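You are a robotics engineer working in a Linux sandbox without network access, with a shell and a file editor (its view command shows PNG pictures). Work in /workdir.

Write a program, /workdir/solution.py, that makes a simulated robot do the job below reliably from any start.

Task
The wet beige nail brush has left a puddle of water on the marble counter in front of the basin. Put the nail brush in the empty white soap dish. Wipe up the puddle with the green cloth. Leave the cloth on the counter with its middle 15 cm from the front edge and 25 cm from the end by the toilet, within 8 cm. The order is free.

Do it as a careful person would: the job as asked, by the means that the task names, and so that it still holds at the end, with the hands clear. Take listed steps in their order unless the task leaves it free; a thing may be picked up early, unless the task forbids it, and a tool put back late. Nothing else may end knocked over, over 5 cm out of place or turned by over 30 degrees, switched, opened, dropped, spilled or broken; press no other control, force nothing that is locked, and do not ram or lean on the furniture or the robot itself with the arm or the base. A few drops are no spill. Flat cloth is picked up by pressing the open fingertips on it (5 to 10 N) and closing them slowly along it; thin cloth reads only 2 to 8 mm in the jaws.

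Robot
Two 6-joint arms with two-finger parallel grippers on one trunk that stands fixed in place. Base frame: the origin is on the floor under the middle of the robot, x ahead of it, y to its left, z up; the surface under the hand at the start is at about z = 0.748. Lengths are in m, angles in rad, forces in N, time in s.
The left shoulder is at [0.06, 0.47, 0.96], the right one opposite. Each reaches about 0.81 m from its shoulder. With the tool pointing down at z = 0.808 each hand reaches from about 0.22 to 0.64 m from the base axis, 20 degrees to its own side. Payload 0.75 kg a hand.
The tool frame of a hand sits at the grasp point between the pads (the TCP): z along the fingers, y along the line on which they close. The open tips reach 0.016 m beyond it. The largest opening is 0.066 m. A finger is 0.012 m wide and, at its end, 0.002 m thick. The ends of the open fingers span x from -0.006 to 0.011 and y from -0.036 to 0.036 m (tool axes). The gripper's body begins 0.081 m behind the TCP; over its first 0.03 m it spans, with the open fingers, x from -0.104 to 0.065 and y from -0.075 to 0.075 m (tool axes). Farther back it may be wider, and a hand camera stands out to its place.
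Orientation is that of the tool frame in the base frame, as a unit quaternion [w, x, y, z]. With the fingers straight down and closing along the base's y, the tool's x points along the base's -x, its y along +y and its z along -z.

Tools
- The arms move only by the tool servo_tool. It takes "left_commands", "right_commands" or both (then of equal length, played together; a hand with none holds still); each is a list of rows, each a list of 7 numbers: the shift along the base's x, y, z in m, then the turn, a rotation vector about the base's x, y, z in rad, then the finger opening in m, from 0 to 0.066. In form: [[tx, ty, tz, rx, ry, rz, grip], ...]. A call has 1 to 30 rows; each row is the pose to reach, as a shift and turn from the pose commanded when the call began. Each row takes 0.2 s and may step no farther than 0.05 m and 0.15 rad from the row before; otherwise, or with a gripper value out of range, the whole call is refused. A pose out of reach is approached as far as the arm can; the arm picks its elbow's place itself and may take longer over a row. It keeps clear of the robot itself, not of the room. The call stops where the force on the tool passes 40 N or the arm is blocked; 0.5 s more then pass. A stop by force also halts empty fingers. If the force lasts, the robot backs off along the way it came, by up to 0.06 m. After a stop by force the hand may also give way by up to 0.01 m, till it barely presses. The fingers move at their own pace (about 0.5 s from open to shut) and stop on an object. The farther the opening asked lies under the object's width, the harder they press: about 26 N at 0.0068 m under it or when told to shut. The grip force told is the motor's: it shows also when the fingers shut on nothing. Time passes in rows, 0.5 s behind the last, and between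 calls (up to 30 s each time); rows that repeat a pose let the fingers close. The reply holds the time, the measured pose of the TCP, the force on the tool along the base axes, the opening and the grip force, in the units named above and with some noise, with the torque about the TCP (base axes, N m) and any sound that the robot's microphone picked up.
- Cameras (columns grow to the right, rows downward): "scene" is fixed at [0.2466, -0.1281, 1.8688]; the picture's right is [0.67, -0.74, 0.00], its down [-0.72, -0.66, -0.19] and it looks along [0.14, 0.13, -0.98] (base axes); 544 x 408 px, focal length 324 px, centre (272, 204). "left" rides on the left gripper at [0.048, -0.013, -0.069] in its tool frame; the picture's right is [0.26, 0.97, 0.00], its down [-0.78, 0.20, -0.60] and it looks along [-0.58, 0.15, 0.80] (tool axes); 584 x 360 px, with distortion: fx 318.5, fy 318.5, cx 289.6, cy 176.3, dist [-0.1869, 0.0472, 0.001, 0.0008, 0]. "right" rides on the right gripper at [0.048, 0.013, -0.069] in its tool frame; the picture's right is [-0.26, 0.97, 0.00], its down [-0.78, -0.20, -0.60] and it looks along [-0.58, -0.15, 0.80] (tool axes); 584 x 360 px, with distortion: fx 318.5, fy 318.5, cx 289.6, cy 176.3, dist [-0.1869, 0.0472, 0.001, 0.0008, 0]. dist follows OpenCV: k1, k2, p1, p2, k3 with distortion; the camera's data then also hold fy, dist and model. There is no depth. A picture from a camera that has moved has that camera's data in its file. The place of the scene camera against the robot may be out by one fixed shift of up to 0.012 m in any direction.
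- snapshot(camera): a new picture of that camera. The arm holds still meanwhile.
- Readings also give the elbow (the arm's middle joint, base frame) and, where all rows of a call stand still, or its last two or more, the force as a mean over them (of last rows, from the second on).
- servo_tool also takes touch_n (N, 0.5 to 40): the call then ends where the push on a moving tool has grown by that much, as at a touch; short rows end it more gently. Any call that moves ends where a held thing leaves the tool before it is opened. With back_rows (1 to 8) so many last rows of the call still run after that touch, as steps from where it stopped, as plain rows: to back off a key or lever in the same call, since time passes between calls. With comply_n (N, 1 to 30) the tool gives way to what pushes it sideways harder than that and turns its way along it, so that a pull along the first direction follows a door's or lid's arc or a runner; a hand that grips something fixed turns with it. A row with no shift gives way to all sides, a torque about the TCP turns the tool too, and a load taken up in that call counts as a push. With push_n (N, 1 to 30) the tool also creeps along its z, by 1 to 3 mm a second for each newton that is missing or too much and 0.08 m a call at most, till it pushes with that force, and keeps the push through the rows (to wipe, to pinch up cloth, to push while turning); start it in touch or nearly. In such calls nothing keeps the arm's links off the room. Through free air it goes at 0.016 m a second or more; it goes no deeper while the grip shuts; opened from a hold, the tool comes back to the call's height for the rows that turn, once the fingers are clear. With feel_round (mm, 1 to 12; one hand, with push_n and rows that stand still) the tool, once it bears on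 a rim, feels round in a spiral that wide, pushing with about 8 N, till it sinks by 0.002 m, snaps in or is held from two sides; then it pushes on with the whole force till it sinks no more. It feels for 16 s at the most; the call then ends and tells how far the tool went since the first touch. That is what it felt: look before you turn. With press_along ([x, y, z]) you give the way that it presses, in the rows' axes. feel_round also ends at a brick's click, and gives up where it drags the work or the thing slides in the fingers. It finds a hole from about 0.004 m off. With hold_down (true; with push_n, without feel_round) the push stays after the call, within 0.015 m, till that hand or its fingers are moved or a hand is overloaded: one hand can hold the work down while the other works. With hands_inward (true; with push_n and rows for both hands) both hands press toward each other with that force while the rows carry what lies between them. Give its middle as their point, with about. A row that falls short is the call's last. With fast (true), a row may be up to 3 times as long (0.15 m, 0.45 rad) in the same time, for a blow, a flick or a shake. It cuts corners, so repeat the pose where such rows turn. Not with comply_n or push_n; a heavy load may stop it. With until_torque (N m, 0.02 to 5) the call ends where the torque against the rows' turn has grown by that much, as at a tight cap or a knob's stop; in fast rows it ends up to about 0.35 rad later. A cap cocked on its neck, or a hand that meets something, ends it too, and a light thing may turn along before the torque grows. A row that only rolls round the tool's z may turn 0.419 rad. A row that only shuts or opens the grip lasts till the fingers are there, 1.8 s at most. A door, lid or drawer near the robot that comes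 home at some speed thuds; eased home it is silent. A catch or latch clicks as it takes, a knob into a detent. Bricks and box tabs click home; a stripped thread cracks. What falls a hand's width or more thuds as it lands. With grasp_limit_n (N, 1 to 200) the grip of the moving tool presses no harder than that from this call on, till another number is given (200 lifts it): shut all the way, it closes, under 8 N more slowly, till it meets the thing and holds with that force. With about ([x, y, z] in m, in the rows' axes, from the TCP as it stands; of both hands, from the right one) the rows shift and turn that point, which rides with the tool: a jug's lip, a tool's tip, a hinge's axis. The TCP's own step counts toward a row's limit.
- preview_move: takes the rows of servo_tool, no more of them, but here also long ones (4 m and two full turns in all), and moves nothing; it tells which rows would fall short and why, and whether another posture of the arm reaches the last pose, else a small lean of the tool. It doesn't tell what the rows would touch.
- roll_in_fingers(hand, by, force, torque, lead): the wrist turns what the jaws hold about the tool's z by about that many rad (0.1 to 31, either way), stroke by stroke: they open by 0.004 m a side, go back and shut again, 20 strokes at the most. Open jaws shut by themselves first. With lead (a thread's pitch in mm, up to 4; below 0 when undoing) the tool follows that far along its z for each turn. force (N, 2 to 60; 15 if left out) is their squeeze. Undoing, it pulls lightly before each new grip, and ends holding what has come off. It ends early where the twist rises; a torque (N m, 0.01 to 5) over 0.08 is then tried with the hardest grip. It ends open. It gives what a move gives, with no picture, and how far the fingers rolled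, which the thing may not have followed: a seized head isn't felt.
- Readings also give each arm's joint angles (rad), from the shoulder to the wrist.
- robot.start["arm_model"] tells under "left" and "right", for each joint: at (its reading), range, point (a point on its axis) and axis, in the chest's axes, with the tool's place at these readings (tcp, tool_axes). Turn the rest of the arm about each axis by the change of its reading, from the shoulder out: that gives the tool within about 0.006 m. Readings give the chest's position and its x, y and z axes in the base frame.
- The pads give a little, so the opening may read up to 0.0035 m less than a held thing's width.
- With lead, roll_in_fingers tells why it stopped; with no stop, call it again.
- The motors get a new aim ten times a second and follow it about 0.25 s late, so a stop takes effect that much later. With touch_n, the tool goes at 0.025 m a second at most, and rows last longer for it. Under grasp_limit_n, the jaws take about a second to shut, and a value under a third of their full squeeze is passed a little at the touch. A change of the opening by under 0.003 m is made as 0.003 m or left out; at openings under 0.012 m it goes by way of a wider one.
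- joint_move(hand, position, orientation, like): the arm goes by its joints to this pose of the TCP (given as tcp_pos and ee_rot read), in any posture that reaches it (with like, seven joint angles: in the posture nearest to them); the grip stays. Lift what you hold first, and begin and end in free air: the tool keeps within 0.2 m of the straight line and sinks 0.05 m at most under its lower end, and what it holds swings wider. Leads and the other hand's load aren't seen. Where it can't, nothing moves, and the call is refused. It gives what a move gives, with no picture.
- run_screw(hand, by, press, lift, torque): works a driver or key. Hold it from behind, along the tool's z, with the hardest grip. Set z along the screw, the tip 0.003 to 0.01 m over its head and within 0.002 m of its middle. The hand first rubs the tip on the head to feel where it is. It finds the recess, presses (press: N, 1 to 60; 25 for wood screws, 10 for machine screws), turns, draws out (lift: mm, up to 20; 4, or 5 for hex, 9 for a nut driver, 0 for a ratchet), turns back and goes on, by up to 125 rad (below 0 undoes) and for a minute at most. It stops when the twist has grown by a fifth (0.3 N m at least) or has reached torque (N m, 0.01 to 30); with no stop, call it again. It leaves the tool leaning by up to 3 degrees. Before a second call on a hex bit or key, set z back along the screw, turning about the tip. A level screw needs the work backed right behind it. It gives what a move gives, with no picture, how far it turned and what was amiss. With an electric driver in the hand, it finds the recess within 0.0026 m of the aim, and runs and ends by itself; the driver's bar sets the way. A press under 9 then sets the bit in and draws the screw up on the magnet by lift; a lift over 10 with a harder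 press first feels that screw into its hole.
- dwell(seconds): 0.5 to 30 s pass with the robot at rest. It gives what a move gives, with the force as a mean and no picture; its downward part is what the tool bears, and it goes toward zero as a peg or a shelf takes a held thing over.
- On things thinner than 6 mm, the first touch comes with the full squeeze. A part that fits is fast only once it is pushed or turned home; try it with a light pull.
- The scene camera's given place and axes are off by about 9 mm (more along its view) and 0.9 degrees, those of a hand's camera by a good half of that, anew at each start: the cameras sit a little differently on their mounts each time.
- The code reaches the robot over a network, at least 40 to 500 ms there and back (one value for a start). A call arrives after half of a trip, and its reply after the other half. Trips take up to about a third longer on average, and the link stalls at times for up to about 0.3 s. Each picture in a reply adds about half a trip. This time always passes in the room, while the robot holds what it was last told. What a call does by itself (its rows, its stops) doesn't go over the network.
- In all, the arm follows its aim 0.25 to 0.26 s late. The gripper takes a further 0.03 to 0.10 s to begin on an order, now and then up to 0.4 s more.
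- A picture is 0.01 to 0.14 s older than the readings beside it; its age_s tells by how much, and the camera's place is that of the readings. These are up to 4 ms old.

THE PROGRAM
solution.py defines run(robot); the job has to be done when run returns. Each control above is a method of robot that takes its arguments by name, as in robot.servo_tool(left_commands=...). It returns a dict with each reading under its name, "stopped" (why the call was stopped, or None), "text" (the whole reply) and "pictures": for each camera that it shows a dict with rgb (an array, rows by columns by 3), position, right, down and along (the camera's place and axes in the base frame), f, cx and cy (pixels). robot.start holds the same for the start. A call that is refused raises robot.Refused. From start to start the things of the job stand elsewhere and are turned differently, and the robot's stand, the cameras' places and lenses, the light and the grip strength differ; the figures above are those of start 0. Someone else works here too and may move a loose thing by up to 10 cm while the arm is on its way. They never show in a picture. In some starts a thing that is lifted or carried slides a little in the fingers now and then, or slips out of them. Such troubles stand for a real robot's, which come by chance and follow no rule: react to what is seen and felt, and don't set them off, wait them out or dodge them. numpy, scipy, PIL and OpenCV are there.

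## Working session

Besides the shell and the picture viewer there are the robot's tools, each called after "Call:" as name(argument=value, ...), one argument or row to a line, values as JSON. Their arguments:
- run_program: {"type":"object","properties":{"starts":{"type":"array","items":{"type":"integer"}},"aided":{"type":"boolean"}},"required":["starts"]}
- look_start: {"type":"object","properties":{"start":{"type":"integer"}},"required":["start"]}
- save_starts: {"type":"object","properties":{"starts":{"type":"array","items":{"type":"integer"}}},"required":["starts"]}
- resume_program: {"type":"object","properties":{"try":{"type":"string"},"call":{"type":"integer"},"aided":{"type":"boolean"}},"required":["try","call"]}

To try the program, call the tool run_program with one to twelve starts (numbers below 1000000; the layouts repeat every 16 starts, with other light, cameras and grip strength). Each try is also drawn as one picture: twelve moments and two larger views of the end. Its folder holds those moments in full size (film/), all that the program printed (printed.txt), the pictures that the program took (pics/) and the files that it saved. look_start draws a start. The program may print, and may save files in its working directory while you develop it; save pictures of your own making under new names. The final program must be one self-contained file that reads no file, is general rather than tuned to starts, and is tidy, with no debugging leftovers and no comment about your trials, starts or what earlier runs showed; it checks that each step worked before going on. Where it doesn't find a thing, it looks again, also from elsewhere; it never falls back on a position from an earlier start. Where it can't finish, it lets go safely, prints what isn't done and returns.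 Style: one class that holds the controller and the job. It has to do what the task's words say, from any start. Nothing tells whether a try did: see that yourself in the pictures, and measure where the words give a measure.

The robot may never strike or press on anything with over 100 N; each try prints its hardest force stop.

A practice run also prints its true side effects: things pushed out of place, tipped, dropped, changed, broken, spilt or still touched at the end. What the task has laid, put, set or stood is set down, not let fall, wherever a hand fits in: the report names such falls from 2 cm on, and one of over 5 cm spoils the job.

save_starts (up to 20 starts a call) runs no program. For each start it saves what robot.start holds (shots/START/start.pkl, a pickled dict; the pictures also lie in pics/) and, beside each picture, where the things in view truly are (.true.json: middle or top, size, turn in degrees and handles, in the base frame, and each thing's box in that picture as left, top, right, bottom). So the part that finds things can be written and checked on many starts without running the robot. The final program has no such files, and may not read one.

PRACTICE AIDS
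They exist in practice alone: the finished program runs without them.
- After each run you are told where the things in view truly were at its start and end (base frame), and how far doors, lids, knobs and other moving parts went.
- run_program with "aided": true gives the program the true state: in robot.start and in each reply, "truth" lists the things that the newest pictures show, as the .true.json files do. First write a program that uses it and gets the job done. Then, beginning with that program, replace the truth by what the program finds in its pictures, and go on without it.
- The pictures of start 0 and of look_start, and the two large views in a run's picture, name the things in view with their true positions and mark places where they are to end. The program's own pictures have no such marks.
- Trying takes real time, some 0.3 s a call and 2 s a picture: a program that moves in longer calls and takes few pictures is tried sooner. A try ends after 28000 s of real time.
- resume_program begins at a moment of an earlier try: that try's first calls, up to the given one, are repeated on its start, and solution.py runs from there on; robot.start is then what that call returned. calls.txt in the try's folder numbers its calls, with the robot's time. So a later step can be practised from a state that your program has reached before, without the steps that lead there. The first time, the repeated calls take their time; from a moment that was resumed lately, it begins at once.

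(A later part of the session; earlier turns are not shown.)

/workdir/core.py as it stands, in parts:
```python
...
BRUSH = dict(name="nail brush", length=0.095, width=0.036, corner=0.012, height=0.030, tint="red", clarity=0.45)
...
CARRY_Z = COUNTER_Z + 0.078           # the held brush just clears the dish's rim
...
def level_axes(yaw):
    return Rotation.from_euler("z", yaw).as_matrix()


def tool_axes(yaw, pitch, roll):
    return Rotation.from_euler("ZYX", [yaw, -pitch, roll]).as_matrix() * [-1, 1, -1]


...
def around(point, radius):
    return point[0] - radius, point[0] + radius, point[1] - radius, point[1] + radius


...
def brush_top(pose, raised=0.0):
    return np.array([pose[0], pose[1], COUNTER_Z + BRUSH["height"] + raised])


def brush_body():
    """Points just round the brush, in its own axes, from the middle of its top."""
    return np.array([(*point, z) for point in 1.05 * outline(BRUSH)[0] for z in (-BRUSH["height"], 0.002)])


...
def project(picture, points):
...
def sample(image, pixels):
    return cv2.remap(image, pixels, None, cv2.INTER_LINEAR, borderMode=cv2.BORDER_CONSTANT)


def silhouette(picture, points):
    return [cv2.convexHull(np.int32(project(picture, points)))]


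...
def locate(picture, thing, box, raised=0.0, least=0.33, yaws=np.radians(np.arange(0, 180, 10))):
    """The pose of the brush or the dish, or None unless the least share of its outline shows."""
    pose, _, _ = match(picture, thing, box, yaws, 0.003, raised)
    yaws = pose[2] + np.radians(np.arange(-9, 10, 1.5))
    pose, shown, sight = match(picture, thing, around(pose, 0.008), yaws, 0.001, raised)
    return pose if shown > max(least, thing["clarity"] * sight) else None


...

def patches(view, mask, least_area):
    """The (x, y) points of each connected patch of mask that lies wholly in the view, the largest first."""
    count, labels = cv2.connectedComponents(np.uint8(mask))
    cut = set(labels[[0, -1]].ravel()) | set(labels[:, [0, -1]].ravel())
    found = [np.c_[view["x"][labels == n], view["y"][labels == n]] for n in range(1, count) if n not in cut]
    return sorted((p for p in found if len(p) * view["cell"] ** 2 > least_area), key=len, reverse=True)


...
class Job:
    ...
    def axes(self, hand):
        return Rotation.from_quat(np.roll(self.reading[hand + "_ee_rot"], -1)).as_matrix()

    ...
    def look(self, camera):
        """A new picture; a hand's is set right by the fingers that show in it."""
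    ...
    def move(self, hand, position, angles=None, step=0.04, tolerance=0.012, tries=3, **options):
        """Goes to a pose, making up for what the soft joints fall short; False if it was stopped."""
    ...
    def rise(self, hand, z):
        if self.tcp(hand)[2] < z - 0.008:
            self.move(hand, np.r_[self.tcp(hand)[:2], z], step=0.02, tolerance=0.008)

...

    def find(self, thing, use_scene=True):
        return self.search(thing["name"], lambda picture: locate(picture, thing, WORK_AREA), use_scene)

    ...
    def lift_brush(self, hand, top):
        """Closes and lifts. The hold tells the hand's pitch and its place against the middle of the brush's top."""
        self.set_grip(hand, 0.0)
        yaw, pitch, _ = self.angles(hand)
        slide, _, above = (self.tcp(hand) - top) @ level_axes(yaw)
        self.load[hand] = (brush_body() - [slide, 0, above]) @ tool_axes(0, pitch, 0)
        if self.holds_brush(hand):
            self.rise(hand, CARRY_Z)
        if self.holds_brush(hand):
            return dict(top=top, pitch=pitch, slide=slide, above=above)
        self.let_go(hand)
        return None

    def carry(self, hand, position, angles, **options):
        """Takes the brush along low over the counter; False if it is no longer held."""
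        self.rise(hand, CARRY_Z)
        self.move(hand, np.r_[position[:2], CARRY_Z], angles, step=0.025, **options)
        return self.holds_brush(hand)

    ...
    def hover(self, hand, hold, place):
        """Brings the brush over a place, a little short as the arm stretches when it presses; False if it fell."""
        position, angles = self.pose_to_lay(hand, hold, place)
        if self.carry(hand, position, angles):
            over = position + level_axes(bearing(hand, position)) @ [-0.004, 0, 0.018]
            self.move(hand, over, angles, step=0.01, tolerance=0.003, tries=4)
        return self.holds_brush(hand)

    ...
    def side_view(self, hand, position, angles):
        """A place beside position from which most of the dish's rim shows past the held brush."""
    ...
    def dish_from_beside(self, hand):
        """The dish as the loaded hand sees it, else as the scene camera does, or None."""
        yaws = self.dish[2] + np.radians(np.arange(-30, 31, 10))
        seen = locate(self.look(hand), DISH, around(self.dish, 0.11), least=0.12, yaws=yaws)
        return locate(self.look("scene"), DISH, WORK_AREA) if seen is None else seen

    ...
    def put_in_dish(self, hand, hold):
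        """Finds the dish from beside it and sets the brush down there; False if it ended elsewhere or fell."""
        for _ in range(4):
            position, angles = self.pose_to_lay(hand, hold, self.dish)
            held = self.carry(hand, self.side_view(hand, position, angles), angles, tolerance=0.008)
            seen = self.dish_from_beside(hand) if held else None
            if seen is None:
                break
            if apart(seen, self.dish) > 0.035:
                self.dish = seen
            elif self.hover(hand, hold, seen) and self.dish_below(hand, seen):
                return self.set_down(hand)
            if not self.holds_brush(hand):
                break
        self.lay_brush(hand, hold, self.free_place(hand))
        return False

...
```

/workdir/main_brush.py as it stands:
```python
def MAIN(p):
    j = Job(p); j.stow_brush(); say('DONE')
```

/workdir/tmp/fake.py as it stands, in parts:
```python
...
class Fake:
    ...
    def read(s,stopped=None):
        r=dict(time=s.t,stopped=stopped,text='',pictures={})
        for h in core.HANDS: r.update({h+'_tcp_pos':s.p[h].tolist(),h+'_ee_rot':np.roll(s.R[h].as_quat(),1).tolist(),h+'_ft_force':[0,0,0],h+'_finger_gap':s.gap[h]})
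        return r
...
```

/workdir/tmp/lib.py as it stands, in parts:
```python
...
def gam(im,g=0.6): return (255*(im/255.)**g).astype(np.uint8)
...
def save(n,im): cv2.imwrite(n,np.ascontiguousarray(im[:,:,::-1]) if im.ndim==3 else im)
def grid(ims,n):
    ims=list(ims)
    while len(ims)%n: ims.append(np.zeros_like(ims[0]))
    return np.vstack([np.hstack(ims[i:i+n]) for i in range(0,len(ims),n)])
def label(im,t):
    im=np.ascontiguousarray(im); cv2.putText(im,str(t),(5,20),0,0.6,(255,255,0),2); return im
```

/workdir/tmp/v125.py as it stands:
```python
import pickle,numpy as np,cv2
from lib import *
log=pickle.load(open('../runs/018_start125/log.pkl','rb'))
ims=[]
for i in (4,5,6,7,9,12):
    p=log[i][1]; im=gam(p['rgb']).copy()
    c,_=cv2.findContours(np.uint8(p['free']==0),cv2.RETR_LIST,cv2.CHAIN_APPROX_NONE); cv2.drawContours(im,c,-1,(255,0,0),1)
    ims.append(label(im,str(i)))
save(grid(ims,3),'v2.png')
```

View /workdir/tmp/v.png

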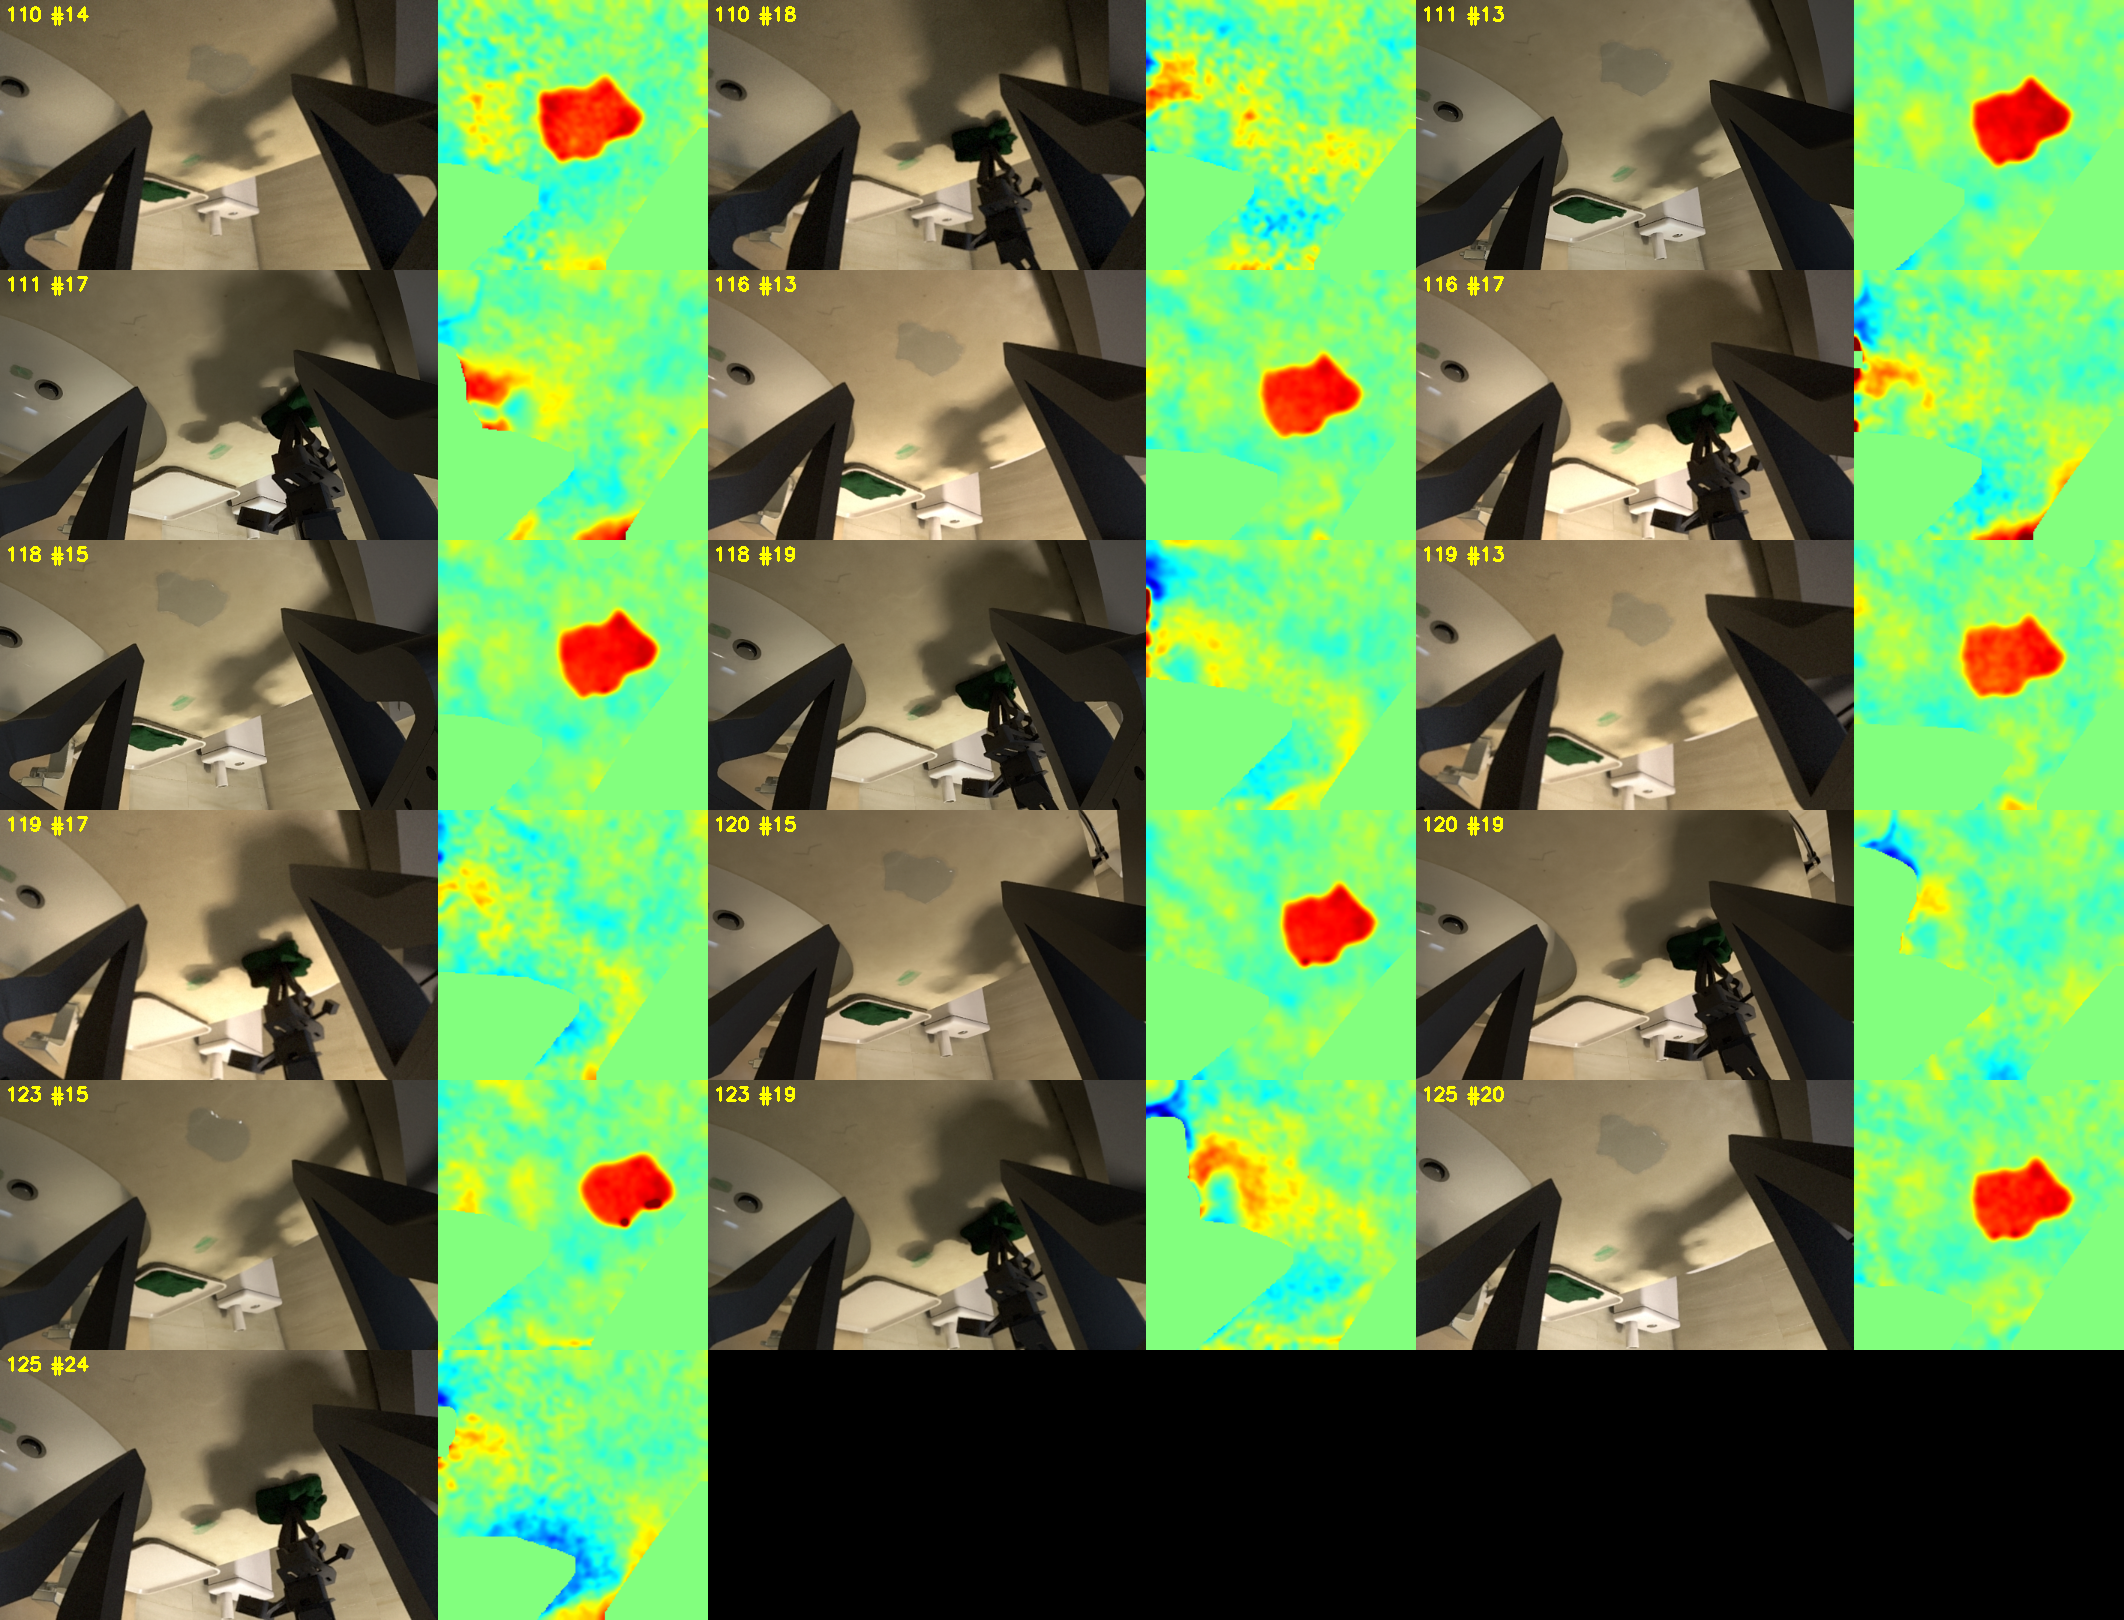

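```bash
cd /workdir/tmp && sed -i "s/save(grid(ims,3),'v2.png')/save('v2.png',grid(ims,3))/" v125.py && python v125.py; cd ../runs; for f in 01[3-8]_*/out.txt; do awk -v f=$f '/inhand/{ match($0,/tilt [0-9]+/); t=substr($0,RSTART+5,RLENGTH-5)+0; if (t>12) {match($0,/inhand [^t]*tilt [0-9]+/); s=substr($0,RSTART,RLENGTH); match($0,/\[[a-z_<]+\] [0-9]+s/); print f,$1,s,substr($0,RSTART,RLENGTH)} }' $f; done | head -60
```

```text
014_start59/out.txt 46 inhand [-12.0, 8.0, -3.0] tilt 13 [set_grip<lift_brush<take_brush] 2s
014_start59/out.txt 48 inhand [-12.0, 7.0, -2.0] tilt 13 [move<rise<lift_brush] 1s
014_start59/out.txt 49 inhand [-11.0, 8.0, -3.0] tilt 14 [move<carry<hover] 1s
014_start59/out.txt 50 inhand [-12.0, 8.0, -2.0] tilt 14 [move<hover<lay_brush] 1s
014_start59/out.txt 51 inhand [-12.0, 9.0, -1.0] tilt 13 [move<hover<lay_brush] 1s
014_start60/out.txt 42 inhand [5.0, 0.0, -2.0] tilt 13 [set_grip<lift_brush<take_brush] 2s
014_start60/out.txt 43 inhand [5.0, 0.0, -2.0] tilt 16 [move<rise<lift_brush] 1s
014_start60/out.txt 44 inhand [4.0, 1.0, -2.0] tilt 13 [move<rise<lift_brush] 1s
014_start60/out.txt 45 inhand [5.0, 0.0, -2.0] tilt 13 [move<carry<hover] 1s
014_start60/out.txt 47 inhand [5.0, 1.0, -2.0] tilt 13 [move<hover<lay_brush] 1s
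015_start72/out.txt 24 inhand [20.0, 2.0, -6.0] tilt 17 [press_down<set_down<put_in_dish] 5s
015_start72/out.txt 25 inhand [20.0, 2.0, -6.0] tilt 17 [press_down<set_down<put_in_dish] 4s
015_start72/out.txt 40 inhand [21.0, 2.0, -6.0] tilt 17 [set_grip<lift_brush<take_brush] 2s
015_start72/out.txt 41 inhand [20.0, 3.0, -6.0] tilt 16 [move<rise<lift_brush] 2s
015_start72/out.txt 42 inhand [21.0, 2.0, -6.0] tilt 17 [move<rise<lift_brush] 1s
015_start72/out.txt 43 inhand [21.0, 2.0, -6.0] tilt 18 [move<carry<hover] 2s
015_start72/out.txt 44 inhand [21.0, 2.0, -5.0] tilt 19 [move<hover<lay_brush] 2s
015_start72/out.txt 45 inhand [21.0, 3.0, -6.0] tilt 17 [move<hover<lay_brush] 2s
015_start72/out.txt 46 inhand [21.0, 2.0, -6.0] tilt 17 [move<hover<lay_brush] 1s
015_start72/out.txt 47 inhand [21.0, 1.0, -7.0] tilt 17 [press_down<set_down<lay_brush] 4s
015_start72/out.txt 48 inhand [21.0, 1.0, -6.0] tilt 15 [press_down<set_down<lay_brush] 4s
016_start75/out.txt 37 inhand [-6.0, 8.0, -7.0] tilt 18 [set_grip<lift_brush<take_brush] 2s
016_start75/out.txt 38 inhand [-7.0, 7.0, -6.0] tilt 17 [move<rise<lift_brush] 1s
016_start75/out.txt 39 inhand [-7.0, 8.0, -6.0] tilt 18 [move<rise<lift_brush] 1s
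016_start75/out.txt 40 inhand [-6.0, 9.0, -6.0] tilt 19 [move<carry<hover] 1s
016_start75/out.txt 41 inhand [-6.0, 9.0, -6.0] tilt 20 [move<hover<lay_brush] 1s
016_start75/out.txt 42 inhand [-6.0, 9.0, -6.0] tilt 19 [move<hover<lay_brush] 1s
016_start81/out.txt 34 inhand [-6.0, -0.0, -13.0] tilt 13 [press_down<set_down<put_in_dish] 3s
016_start81/out.txt 35 inhand [-6.0, -1.0, -13.0] tilt 13 [press_down<set_down<put_in_dish] 3s
016_start81/out.txt 48 inhand [-6.0, -1.0, -10.0] tilt 15 [set_grip<lift_brush<take_brush] 1s
016_start81/out.txt 50 inhand [-6.0, -1.0, -11.0] tilt 15 [move<rise<lift_brush] 1s
016_start81/out.txt 51 inhand [-6.0, -1.0, -10.0] tilt 15 [move<carry<hover] 1s
016_start81/out.txt 52 inhand [-6.0, -1.0, -11.0] tilt 16 [move<hover<lay_brush] 1s
016_start81/out.txt 53 inhand [-7.0, -1.0, -10.0] tilt 14 [move<hover<lay_brush] 1s
016_start81/out.txt 54 inhand [-6.0, -1.0, -11.0] tilt 14 [move<hover<lay_brush] 1s
017_start109/out.txt 17 inhand [21.0, 2.0, -17.0] tilt 13 [move<carry<put_in_dish] 5s
017_start109/out.txt 18 inhand [20.0, 1.0, -17.0] tilt 13 [move<carry<put_in_dish] 2s
017_start88/out.txt 50 inhand [16.0, 2.0, -8.0] tilt 13 [move<carry<hover] 1s
017_start88/out.txt 51 inhand [16.0, 2.0, -8.0] tilt 14 [move<hover<lay_brush] 2s
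017_start88/out.txt 52 inhand [16.0, 3.0, -8.0] tilt 13 [move<hover<lay_brush] 1s
017_start91/out.txt 40 inhand [-7.0, 8.0, -7.0] tilt 13 [set_grip<lift_brush<take_brush] 2s
017_start91/out.txt 44 inhand [-7.0, 9.0, -6.0] tilt 14 [move<carry<put_in_dish] 2s
017_start91/out.txt 46 inhand [-6.0, 9.0, -7.0] tilt 13 [move<carry<hover] 2s
017_start91/out.txt 47 inhand [-7.0, 8.0, -7.0] tilt 13 [move<hover<put_in_dish] 1s
017_start91/out.txt 49 inhand [-5.0, 8.0, -7.0] tilt 15 [press_down<set_down<put_in_dish] 3s
017_start91/out.txt 50 inhand [-5.0, 8.0, -7.0] tilt 13 [press_down<set_down<put_in_dish] 4s
017_start95/out.txt 38 inhand [1.0, 4.0, -8.0] tilt 20 [set_grip<lift_brush<take_brush] 2s
017_start95/out.txt 39 inhand [1.0, 5.0, -8.0] tilt 18 [move<rise<lift_brush] 2s
017_start95/out.txt 40 inhand [1.0, 5.0, -7.0] tilt 18 [move<rise<lift_brush] 1s
017_start95/out.txt 41 inhand [2.0, 4.0, -8.0] tilt 17 [move<carry<hover] 2s
017_start95/out.txt 42 inhand [2.0, 5.0, -7.0] tilt 17 [move<hover<lay_brush] 2s
017_start95/out.txt 43 inhand [2.0, 4.0, -7.0] tilt 17 [move<hover<lay_brush] 1s
018_start123/out.txt 24 inhand [-6.0, 6.0, -11.0] tilt 14 [press_down<set_down<put_in_dish] 4s
018_start123/out.txt 25 inhand [-6.0, 6.0, -11.0] tilt 14 [press_down<set_down<put_in_dish] 4s
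018_start123/out.txt 40 inhand [-8.0, 7.0, -6.0] tilt 17 [set_grip<lift_brush<take_brush] 1s
018_start123/out.txt 41 inhand [-8.0, 7.0, -6.0] tilt 16 [move<rise<lift_brush] 1s
018_start123/out.txt 42 inhand [-9.0, 6.0, -6.0] tilt 17 [move<rise<lift_brush] 1s
018_start123/out.txt 43 inhand [-6.0, 10.0, -6.0] tilt 19 [move<carry<hover] 1s
018_start123/out.txt 44 inhand [-5.0, 10.0, -6.0] tilt 21 [move<hover<lay_brush] 2s
018_start123/out.txt 45 inhand [-6.0, 9.0, -6.0] tilt 20 [move<hover<lay_brush] 1s
```

View /workdir/tmp/v2.png

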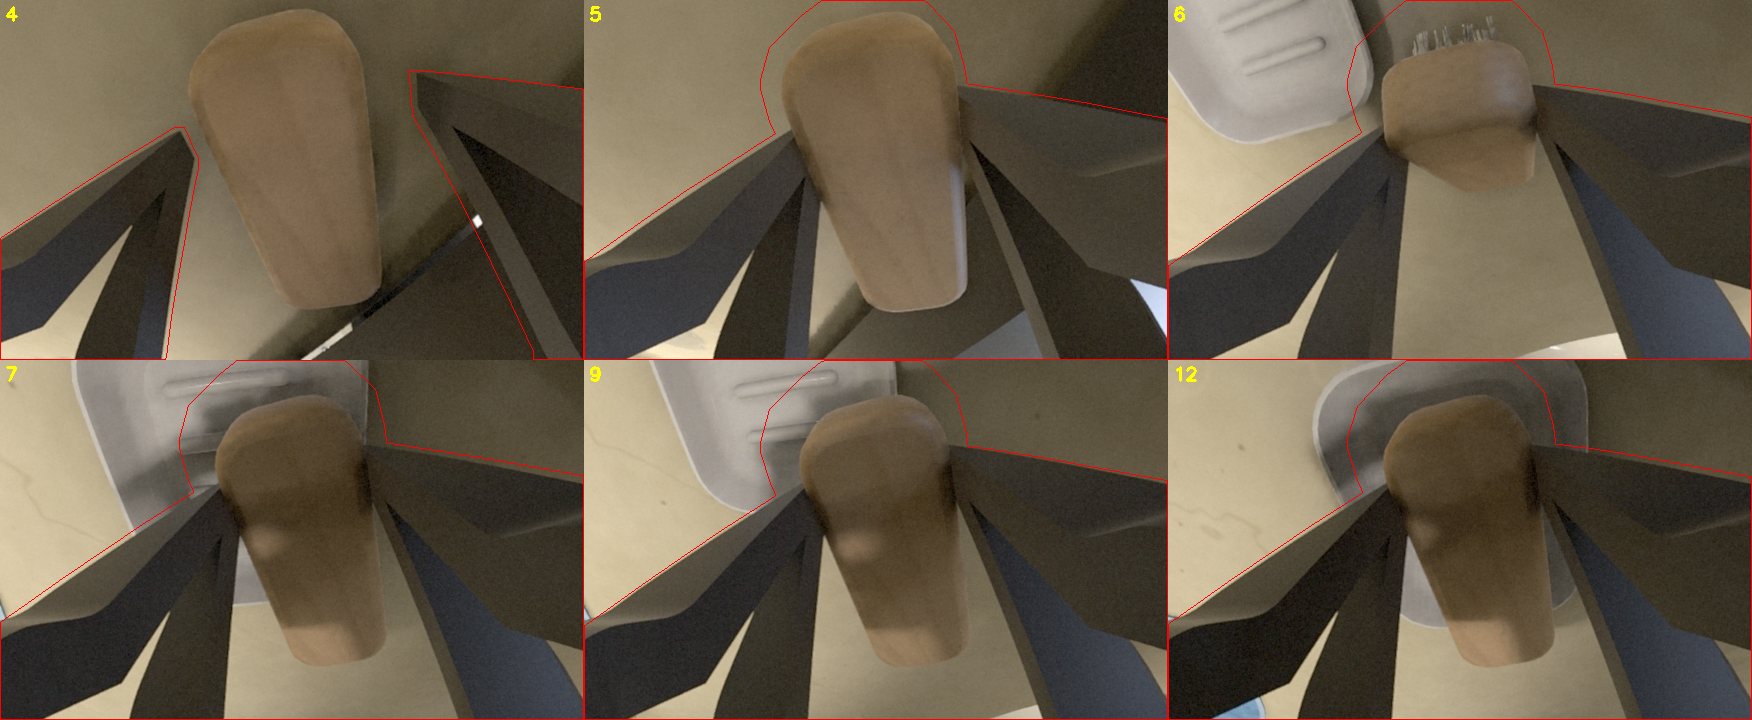

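```bash
cd /workdir/tmp && cat > tt1.py <<'E'
import pickle,glob,sys,numpy as np,cv2
sys.path.insert(0,'..')
from core import *
out=[]
for d in sorted(glob.glob('../runs/01[3-8]_*')):
    try: log=pickle.load(open(d+'/log.pkl','rb'))
    except Exception: continue
    ref=None
    for i,(cam,p,r,T,who) in enumerate(log):
        if cam=='scene': continue
        gap=r[cam+'_finger_gap']
        if not 0.025<gap<0.05: ref=None; continue
        tcp=np.array(r[cam+'_tcp_pos']); A=Rotation.from_quat(np.roll(r[cam+'_ee_rot'],-1)).as_matrix()
        b=T['nail brush']
        if ref is None:
            # hold as the program would have reckoned it: last open-hand estimate
            c0,p0,r0,T0,_=log[i-1]
            if c0!=cam: continue
            p0=dict(p0,free=np.float32(p0['free']))
            t0=np.array(r0[cam+'_tcp_pos']); A0=Rotation.from_quat(np.roll(r0[cam+'_ee_rot'],-1)).as_matrix()
            e=locate(p0,BRUSH,around(t0,0.05),0.014 if t0[2]>0.786 else 0)
            if e is None or t0[2]>0.80: e=np.r_[T0['nail brush']['centre'][:2],0]
            yaw,pitch,_=Rotation.from_matrix(A0*[-1,1,-1]).as_euler('ZYX'); pitch=-pitch
            slide,_,above=(t0-brush_top(e,0.014 if t0[2]>0.786 else 0))@level_axes(yaw)
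            if t0[2]>0.80: above=0
            ref=(brush_body()-[slide,0,above])@tool_axes(0,pitch,0)
        out.append((d.split('/')[-1],i,p,tcp,A,ref,b['tilt'],who))
pickle.dump(out,open('held.pkl','wb')); print(len(out))
E
python tt1.py
cat > tt2.py <<'E'
import pickle,glob,sys,numpy as np,cv2
sys.path.insert(0,'..')
from core import *
out=pickle.load(open('held.pkl','rb'))
rows=[]
for d,i,p,tcp,A,load,tilt,who in out:
    top=load[1::2]; m=top.mean(0)
    rgb=cv2.GaussianBlur(p['rgb'].astype(np.float32),(0,0),3)
    red=np.log(rgb[...,0]+4)-np.log(rgb[...,1]+4)
    f=p['free']>0
    base=np.median(red[f])
    px=project(p,(tcp+(m+0.6*(top-m))@A.T)[None]); px=np.clip(px,0,[583,359]).astype(np.float32)
    v=sample(red,px)[0]
    rows.append((np.percentile(v,15)-base,np.percentile(v,15),np.percentile(v,85),base,d,i,tilt))
for r in sorted(rows)[:14]: print('%.3f p15 %.3f p85 %.3f base %.3f'%r[:4],*r[4:])
print()
for r in sorted(rows,key=lambda r:r[1]-r[2])[:8]: print('%.3f p15 %.3f p85 %.3f base %.3f'%r[:4],*r[4:])
E
python tt2.py
```

```text
172
-0.025 p15 0.012 p85 0.155 base 0.036 017_start91 13 14
-0.015 p15 0.043 p85 0.179 base 0.058 017_start91 12 12
-0.010 p15 0.048 p85 0.196 base 0.058 017_start91 14 13
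0.009 p15 0.104 p85 0.274 base 0.096 017_start88 9 3
0.018 p15 0.143 p85 0.273 base 0.124 018_start125 6 41
0.064 p15 0.222 p85 0.277 base 0.158 016_start77 7 0
0.072 p15 0.143 p85 0.226 base 0.071 017_start91 5 0
0.074 p15 0.135 p85 0.169 base 0.062 017_start91 40 6
0.074 p15 0.203 p85 0.279 base 0.129 014_start59 5 3
0.078 p15 0.203 p85 0.274 base 0.125 015_start64 5 1
0.080 p15 0.255 p85 0.297 base 0.175 014_start61 5 0
0.081 p15 0.190 p85 0.238 base 0.109 017_start109 5 0
0.082 p15 0.267 p85 0.325 base 0.186 015_start69 8 0
0.082 p15 0.237 p85 0.279 base 0.155 018_start125 5 1

0.009 p15 0.104 p85 0.274 base 0.096 017_start88 9 3
-0.010 p15 0.048 p85 0.196 base 0.058 017_start91 14 13
-0.025 p15 0.012 p85 0.155 base 0.036 017_start91 13 14
-0.015 p15 0.043 p85 0.179 base 0.058 017_start91 12 12
0.018 p15 0.143 p85 0.273 base 0.124 018_start125 6 41
0.157 p15 0.287 p85 0.371 base 0.130 017_start97 10 6
0.072 p15 0.143 p85 0.226 base 0.071 017_start91 5 0
0.156 p15 0.275 p85 0.350 base 0.118 013_start56 5 1
```

```bash
cd /workdir/tmp && cat > tt2.py <<'E'
import pickle,glob,sys,numpy as np,cv2
sys.path.insert(0,'..')
from core import *
from lib import gam,label,grid,save
out=pickle.load(open('held.pkl','rb'))
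rows=[]
for d,i,p,tcp,A,load,tilt,who in out:
    top=load[1::2]
    pts=tcp+(0.6*top+0.4*top.mean(0))@A.T
    r,g,_=np.log(cv2.GaussianBlur(p['rgb'].astype(np.float32),(0,0),3)+4).transpose(2,0,1)
    inside=cv2.fillPoly(np.zeros(r.shape,np.uint8),silhouette(p,pts),1)
    base=np.percentile((r-g)[p['free']>0],75)
    lo,hi=np.percentile((r-g)[inside>0]-base,[10,90])
    im=gam(p['rgb']).copy(); cv2.polylines(im,silhouette(p,pts),True,(255,0,0))
    rows.append((lo/hi,lo,hi,base,d,i,tilt,im))
rows.sort(key=lambda r:r[0])
for r in rows[:14]: print('%.3f lo %.3f hi %.3f base %.3f'%r[:4],*r[4:7])
save('v2.png',grid([cv2.resize(label(r[7],'%s #%d %.2f'%(r[4],r[5],r[0])),None,fx=.7,fy=.7) for r in rows[:12]],4))
E
python tt2.py
```

```text
-0.905 lo -0.067 hi 0.074 base 0.080 017_start91 13 14
-0.175 lo -0.020 hi 0.116 base 0.068 017_start91 12 12
-0.114 lo -0.017 hi 0.147 base 0.065 017_start91 14 13
-0.068 lo -0.011 hi 0.157 base 0.155 018_start125 6 41
0.376 lo 0.046 hi 0.121 base 0.077 017_start91 39 6
0.405 lo 0.051 hi 0.126 base 0.080 017_start91 6 2
0.411 lo 0.063 hi 0.153 base 0.078 017_start91 5 0
0.422 lo 0.061 hi 0.143 base 0.139 014_start59 5 3
0.430 lo 0.050 hi 0.117 base 0.137 014_start59 8 2
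0.452 lo 0.060 hi 0.134 base 0.167 016_start77 15 1
0.472 lo 0.068 hi 0.144 base 0.162 017_start83 5 0
0.475 lo 0.060 hi 0.126 base 0.133 014_start59 6 3
0.482 lo 0.082 hi 0.170 base 0.169 013_start55 6 2
0.483 lo 0.062 hi 0.127 base 0.133 014_start59 7 3
```

View /workdir/tmp/v2.png

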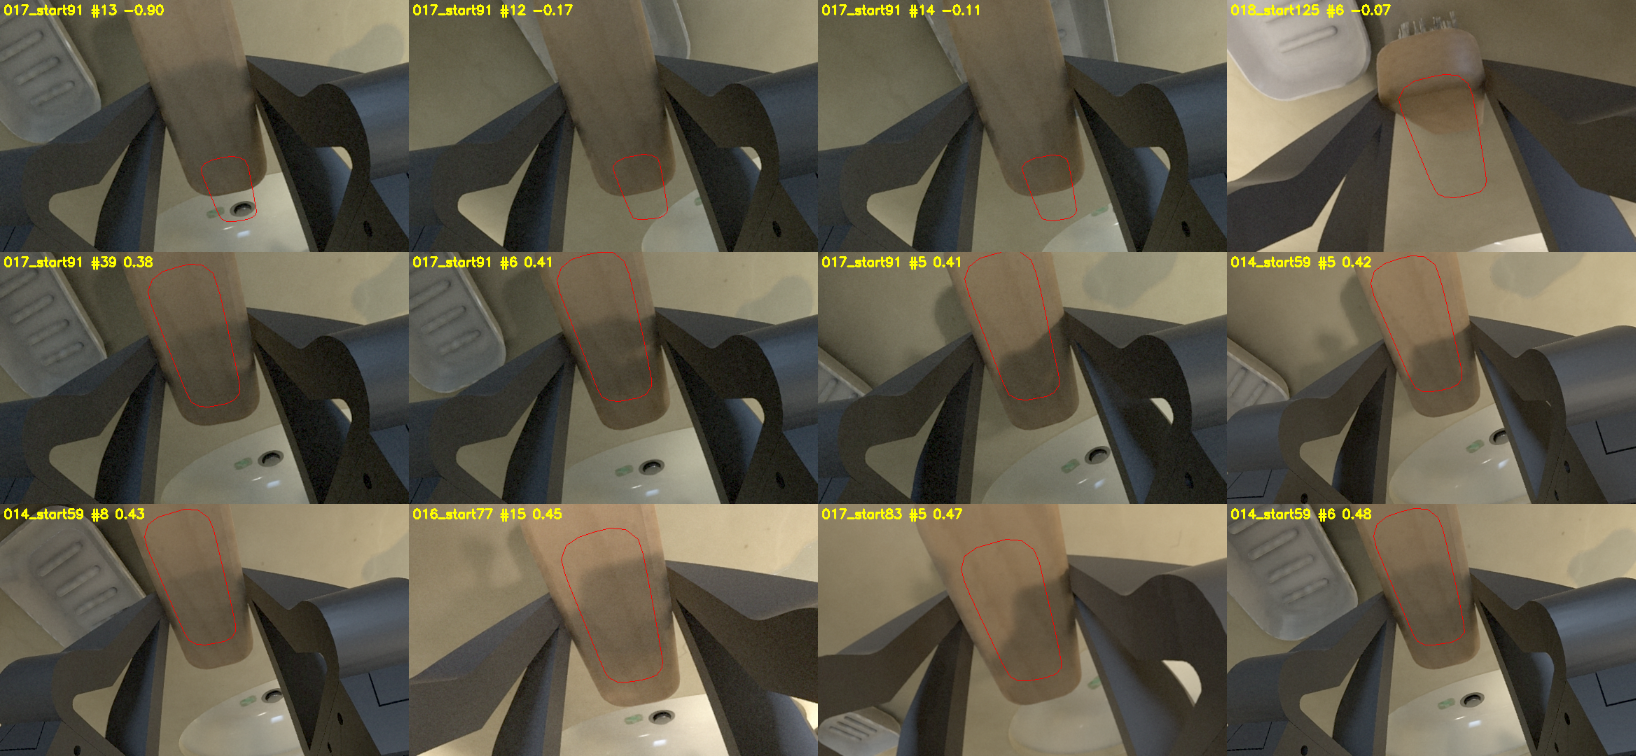

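```bash
cd /workdir && python - <<'E'
s=open('core.py').read()
def rep(a,b):
    global s
    assert s.count(a)==1,(s.count(a),a)
    s=s.replace(a,b)
rep('''def patches(view, mask, least_area):''','''def brush_fills(picture, points):
    """Whether all within the outline of points is redder than the counter, as the brush is."""
    r, g, _ = np.log(cv2.GaussianBlur(picture["rgb"].astype(np.float32), (0, 0), 3) + 4).transpose(2, 0, 1)
    within = cv2.fillPoly(np.zeros(r.shape, np.uint8), silhouette(picture, points), 1)
    palest, reddest = np.percentile((r - g)[within > 0], [10, 90]) - np.percentile((r - g)[picture["free"] > 0], 75)
    return palest > 0.15 * reddest


def patches(view, mask, least_area):''')
rep('''    def find(self, thing, use_scene=True):''','''    def sits_level(self, hand):
        """Whether the held brush's top still shows where it was gripped: it doesn't once it has tipped."""
        top = self.load[hand][1::2]
        core = 0.6 * top + 0.4 * top.mean(0)
        return brush_fills(self.look(hand), self.tcp(hand) + core @ self.axes(hand).T)

    def find(self, thing, use_scene=True):''')
rep('''return dict(top=top, pitch=pitch, slide=slide, above=above)''','''return dict(top=top, pitch=pitch, slide=slide, above=above, carry_z=CARRY_Z)''')
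rep('''    def carry(self, hand, position, angles, **options):
        """Takes the brush along low over the counter; False if it is no longer held."""
        self.rise(hand, CARRY_Z)
        self.move(hand, np.r_[position[:2], CARRY_Z], angles, step=0.025, **options)
''','''    def carry(self, hand, hold, position, angles, **options):
        """Takes the brush along low over the counter; False if it is no longer held."""
        self.rise(hand, hold["carry_z"])
        self.move(hand, np.r_[position[:2], hold["carry_z"]], angles, step=0.025, **options)
''')
rep('''        if self.carry(hand, position, angles):''','''        if self.carry(hand, hold, position, angles):''')
rep('''            held = self.carry(hand, self.side_view(hand, position, angles), angles, tolerance=0.008)
            seen = self.dish_from_beside(hand) if held else None
            if seen is None:
''','''            if not self.carry(hand, hold, self.side_view(hand, position, angles), angles, tolerance=0.008):
                break
            if not self.sits_level(hand):
                hold["carry_z"] += 0.04     # its low end has to clear the rim on the way to a new grip
                break
            seen = self.dish_from_beside(hand)
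            if seen is None:
''')
open('core.py','w').write(s)
E
cat core.py devtail.py main_brush.py > solution.py; awk '{ if (length($0)>120) print FILENAME": "FNR" "length($0) }' core.py; cat tmp/scen.py | head -80
```

```text
core.py: 412 121
core.py: 450 125
import sys,os,io,contextlib,tempfile,numpy as np,multiprocessing as mp
sys.path.insert(0,'/workdir/tmp'); os.environ['OMP_NUM_THREADS']='1'
def one(a):
    name,layout,seed=a
    os.makedirs(f'/tmp/sc/{name}{layout}',exist_ok=True); os.chdir(f'/tmp/sc/{name}{layout}')
    import fake,soltest,core,cv2; cv2.setNumThreads(1); rng=np.random.default_rng(seed)
    def shove(what):
        def f(s):
            for _ in range(200):
                a=rng.uniform(0,6.28); p=getattr(s,what).copy(); p[:2]+=rng.uniform(.05,.1)*np.array([np.cos(a),np.sin(a)])
                if len(p)>2: p[2]+=rng.uniform(-.5,.5)
                other=s.dish if what=='brush' else s.brush
                if what=='cloth' or (.24<p[0]<(.5 if p[1]<-.15 else .4) and p[1]>-.55 and (core.apart(p,other)>.11 or s.held['right'])): setattr(s,what,p); return
        return f
    near=lambda what,r:(lambda s,h: core.apart(s.p[h],getattr(s,what))<r and s.p[h][2]<.9 and (what!='dish' or s.held[h]=='brush'))
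    ev=dict(dishfar=[(near('dish',.16),shove('dish'))],dishnear=[(near('dish',.05),shove('dish'))],brush=[(near('brush',.03),shove('brush'))],
        cloth=[(near('cloth',.03),shove('cloth'))],slipdish=[(near('dish',.05),'slip')],slipcloth=[(lambda s,h:s.held[h]=='cloth' and s.p[h][0]<.5,'slip')],
        slipwipe=[(lambda s,h:s.held[h]=='cloth' and len(s.water)<100,'slip')]).get(name,[])
    f=fake.Fake(layout,events=ev)
    if name=='hide': f.hide={'dish','brush','cloth','puddle'}
    o=io.StringIO()
    with contextlib.redirect_stdout(o): soltest.run(f)
    v=f.verdict(); ok=v['inside']<.012 and v['water']==0 and v['cloth']<.03 and not v['held'] and not o.getvalue()
    return f"{name}{layout} ok {v['calls']} {'(unfired)' if v['left'] else ''}" if ok else f"\n!! {name}{layout} {v} {o.getvalue()}\n"
if __name__=='__main__':
    jobs=[(n,l,l) for a in sys.argv[1:] for n,ls in [a.split(':')] for l in (range(16) if ls=='*' else map(int,ls.split(',')))]
    with mp.Pool(os.cpu_count(),maxtasksperchild=1) as P: print('; '.join(P.map(one,jobs,1)))
```

Call:
run_program(
  starts=[125,109],
  aided=true,
)

```text
start 125: the program ran to its end; ended at 96 s after 83 calls; force stops 0; side effects: none; picture: runs/019_start125/film.png
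truly, at the start (base frame, m): nail brush middle [0.236, -0.161, 0.765], turned -51.0 degrees; soap dish top [0.276, -0.432, 0.758], turned -145.0 degrees; green cloth middle [0.638, 0.372, 0.76], its own corners [[0.647, 0.46, 0.752], [0.696, 0.417, 0.754], [0.662, 0.467, 0.752], [0.618, 0.401, 0.757]], 21% lying open; counter front strip top [0.285, -0.2, 0.748], turned -90.0 degrees; soap dish middle [0.276, -0.432, 0.76], turned -145.0 degrees
truly, at the end (base frame, m): nail brush middle [0.269, -0.422, 0.774], turned -137.0 degrees; soap dish top [0.277, -0.431, 0.758], turned -144.0 degrees; green cloth middle [0.638, 0.372, 0.76], its own corners [[0.647, 0.46, 0.752], [0.696, 0.417, 0.754], [0.662, 0.467, 0.752], [0.618, 0.401, 0.757]], 21% lying open; counter front strip top [0.285, -0.2, 0.748], turned -90.0 degrees; soap dish middle [0.277, -0.431, 0.76], turned -144.0 degrees; blue cloth middle [0.559, -0.734, 0.749], its own corners [[0.412, -0.879, 0.749], [0.693, -0.881, 0.749], [0.701, -0.598, 0.749], [0.42, -0.595, 0.749]], 100% lying open

start 109: the program ran to its end; ended at 57 s after 32 calls; force stops 0; side effects: none; picture: runs/019_start109/film.png
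truly, at the start (base frame, m): nail brush middle [0.236, -0.161, 0.765], turned -51.0 degrees; soap dish top [0.276, -0.432, 0.758], turned -145.0 degrees; green cloth middle [0.638, 0.372, 0.76], its own corners [[0.647, 0.46, 0.752], [0.696, 0.417, 0.754], [0.662, 0.467, 0.752], [0.618, 0.401, 0.757]], 21% lying open; counter front strip top [0.285, -0.2, 0.748], turned -90.0 degrees; soap dish middle [0.276, -0.432, 0.76], turned -145.0 degrees
truly, at the end (base frame, m): nail brush middle [0.268, -0.436, 0.774], turned -144.0 degrees; soap dish top [0.277, -0.431, 0.758], turned -145.0 degrees; green cloth middle [0.638, 0.372, 0.76], its own corners [[0.647, 0.46, 0.752], [0.696, 0.417, 0.754], [0.662, 0.467, 0.752], [0.618, 0.401, 0.757]], 21% lying open; counter front strip top [0.285, -0.2, 0.748], turned -90.0 degrees; soap dish middle [0.277, -0.431, 0.76], turned -145.0 degrees
```

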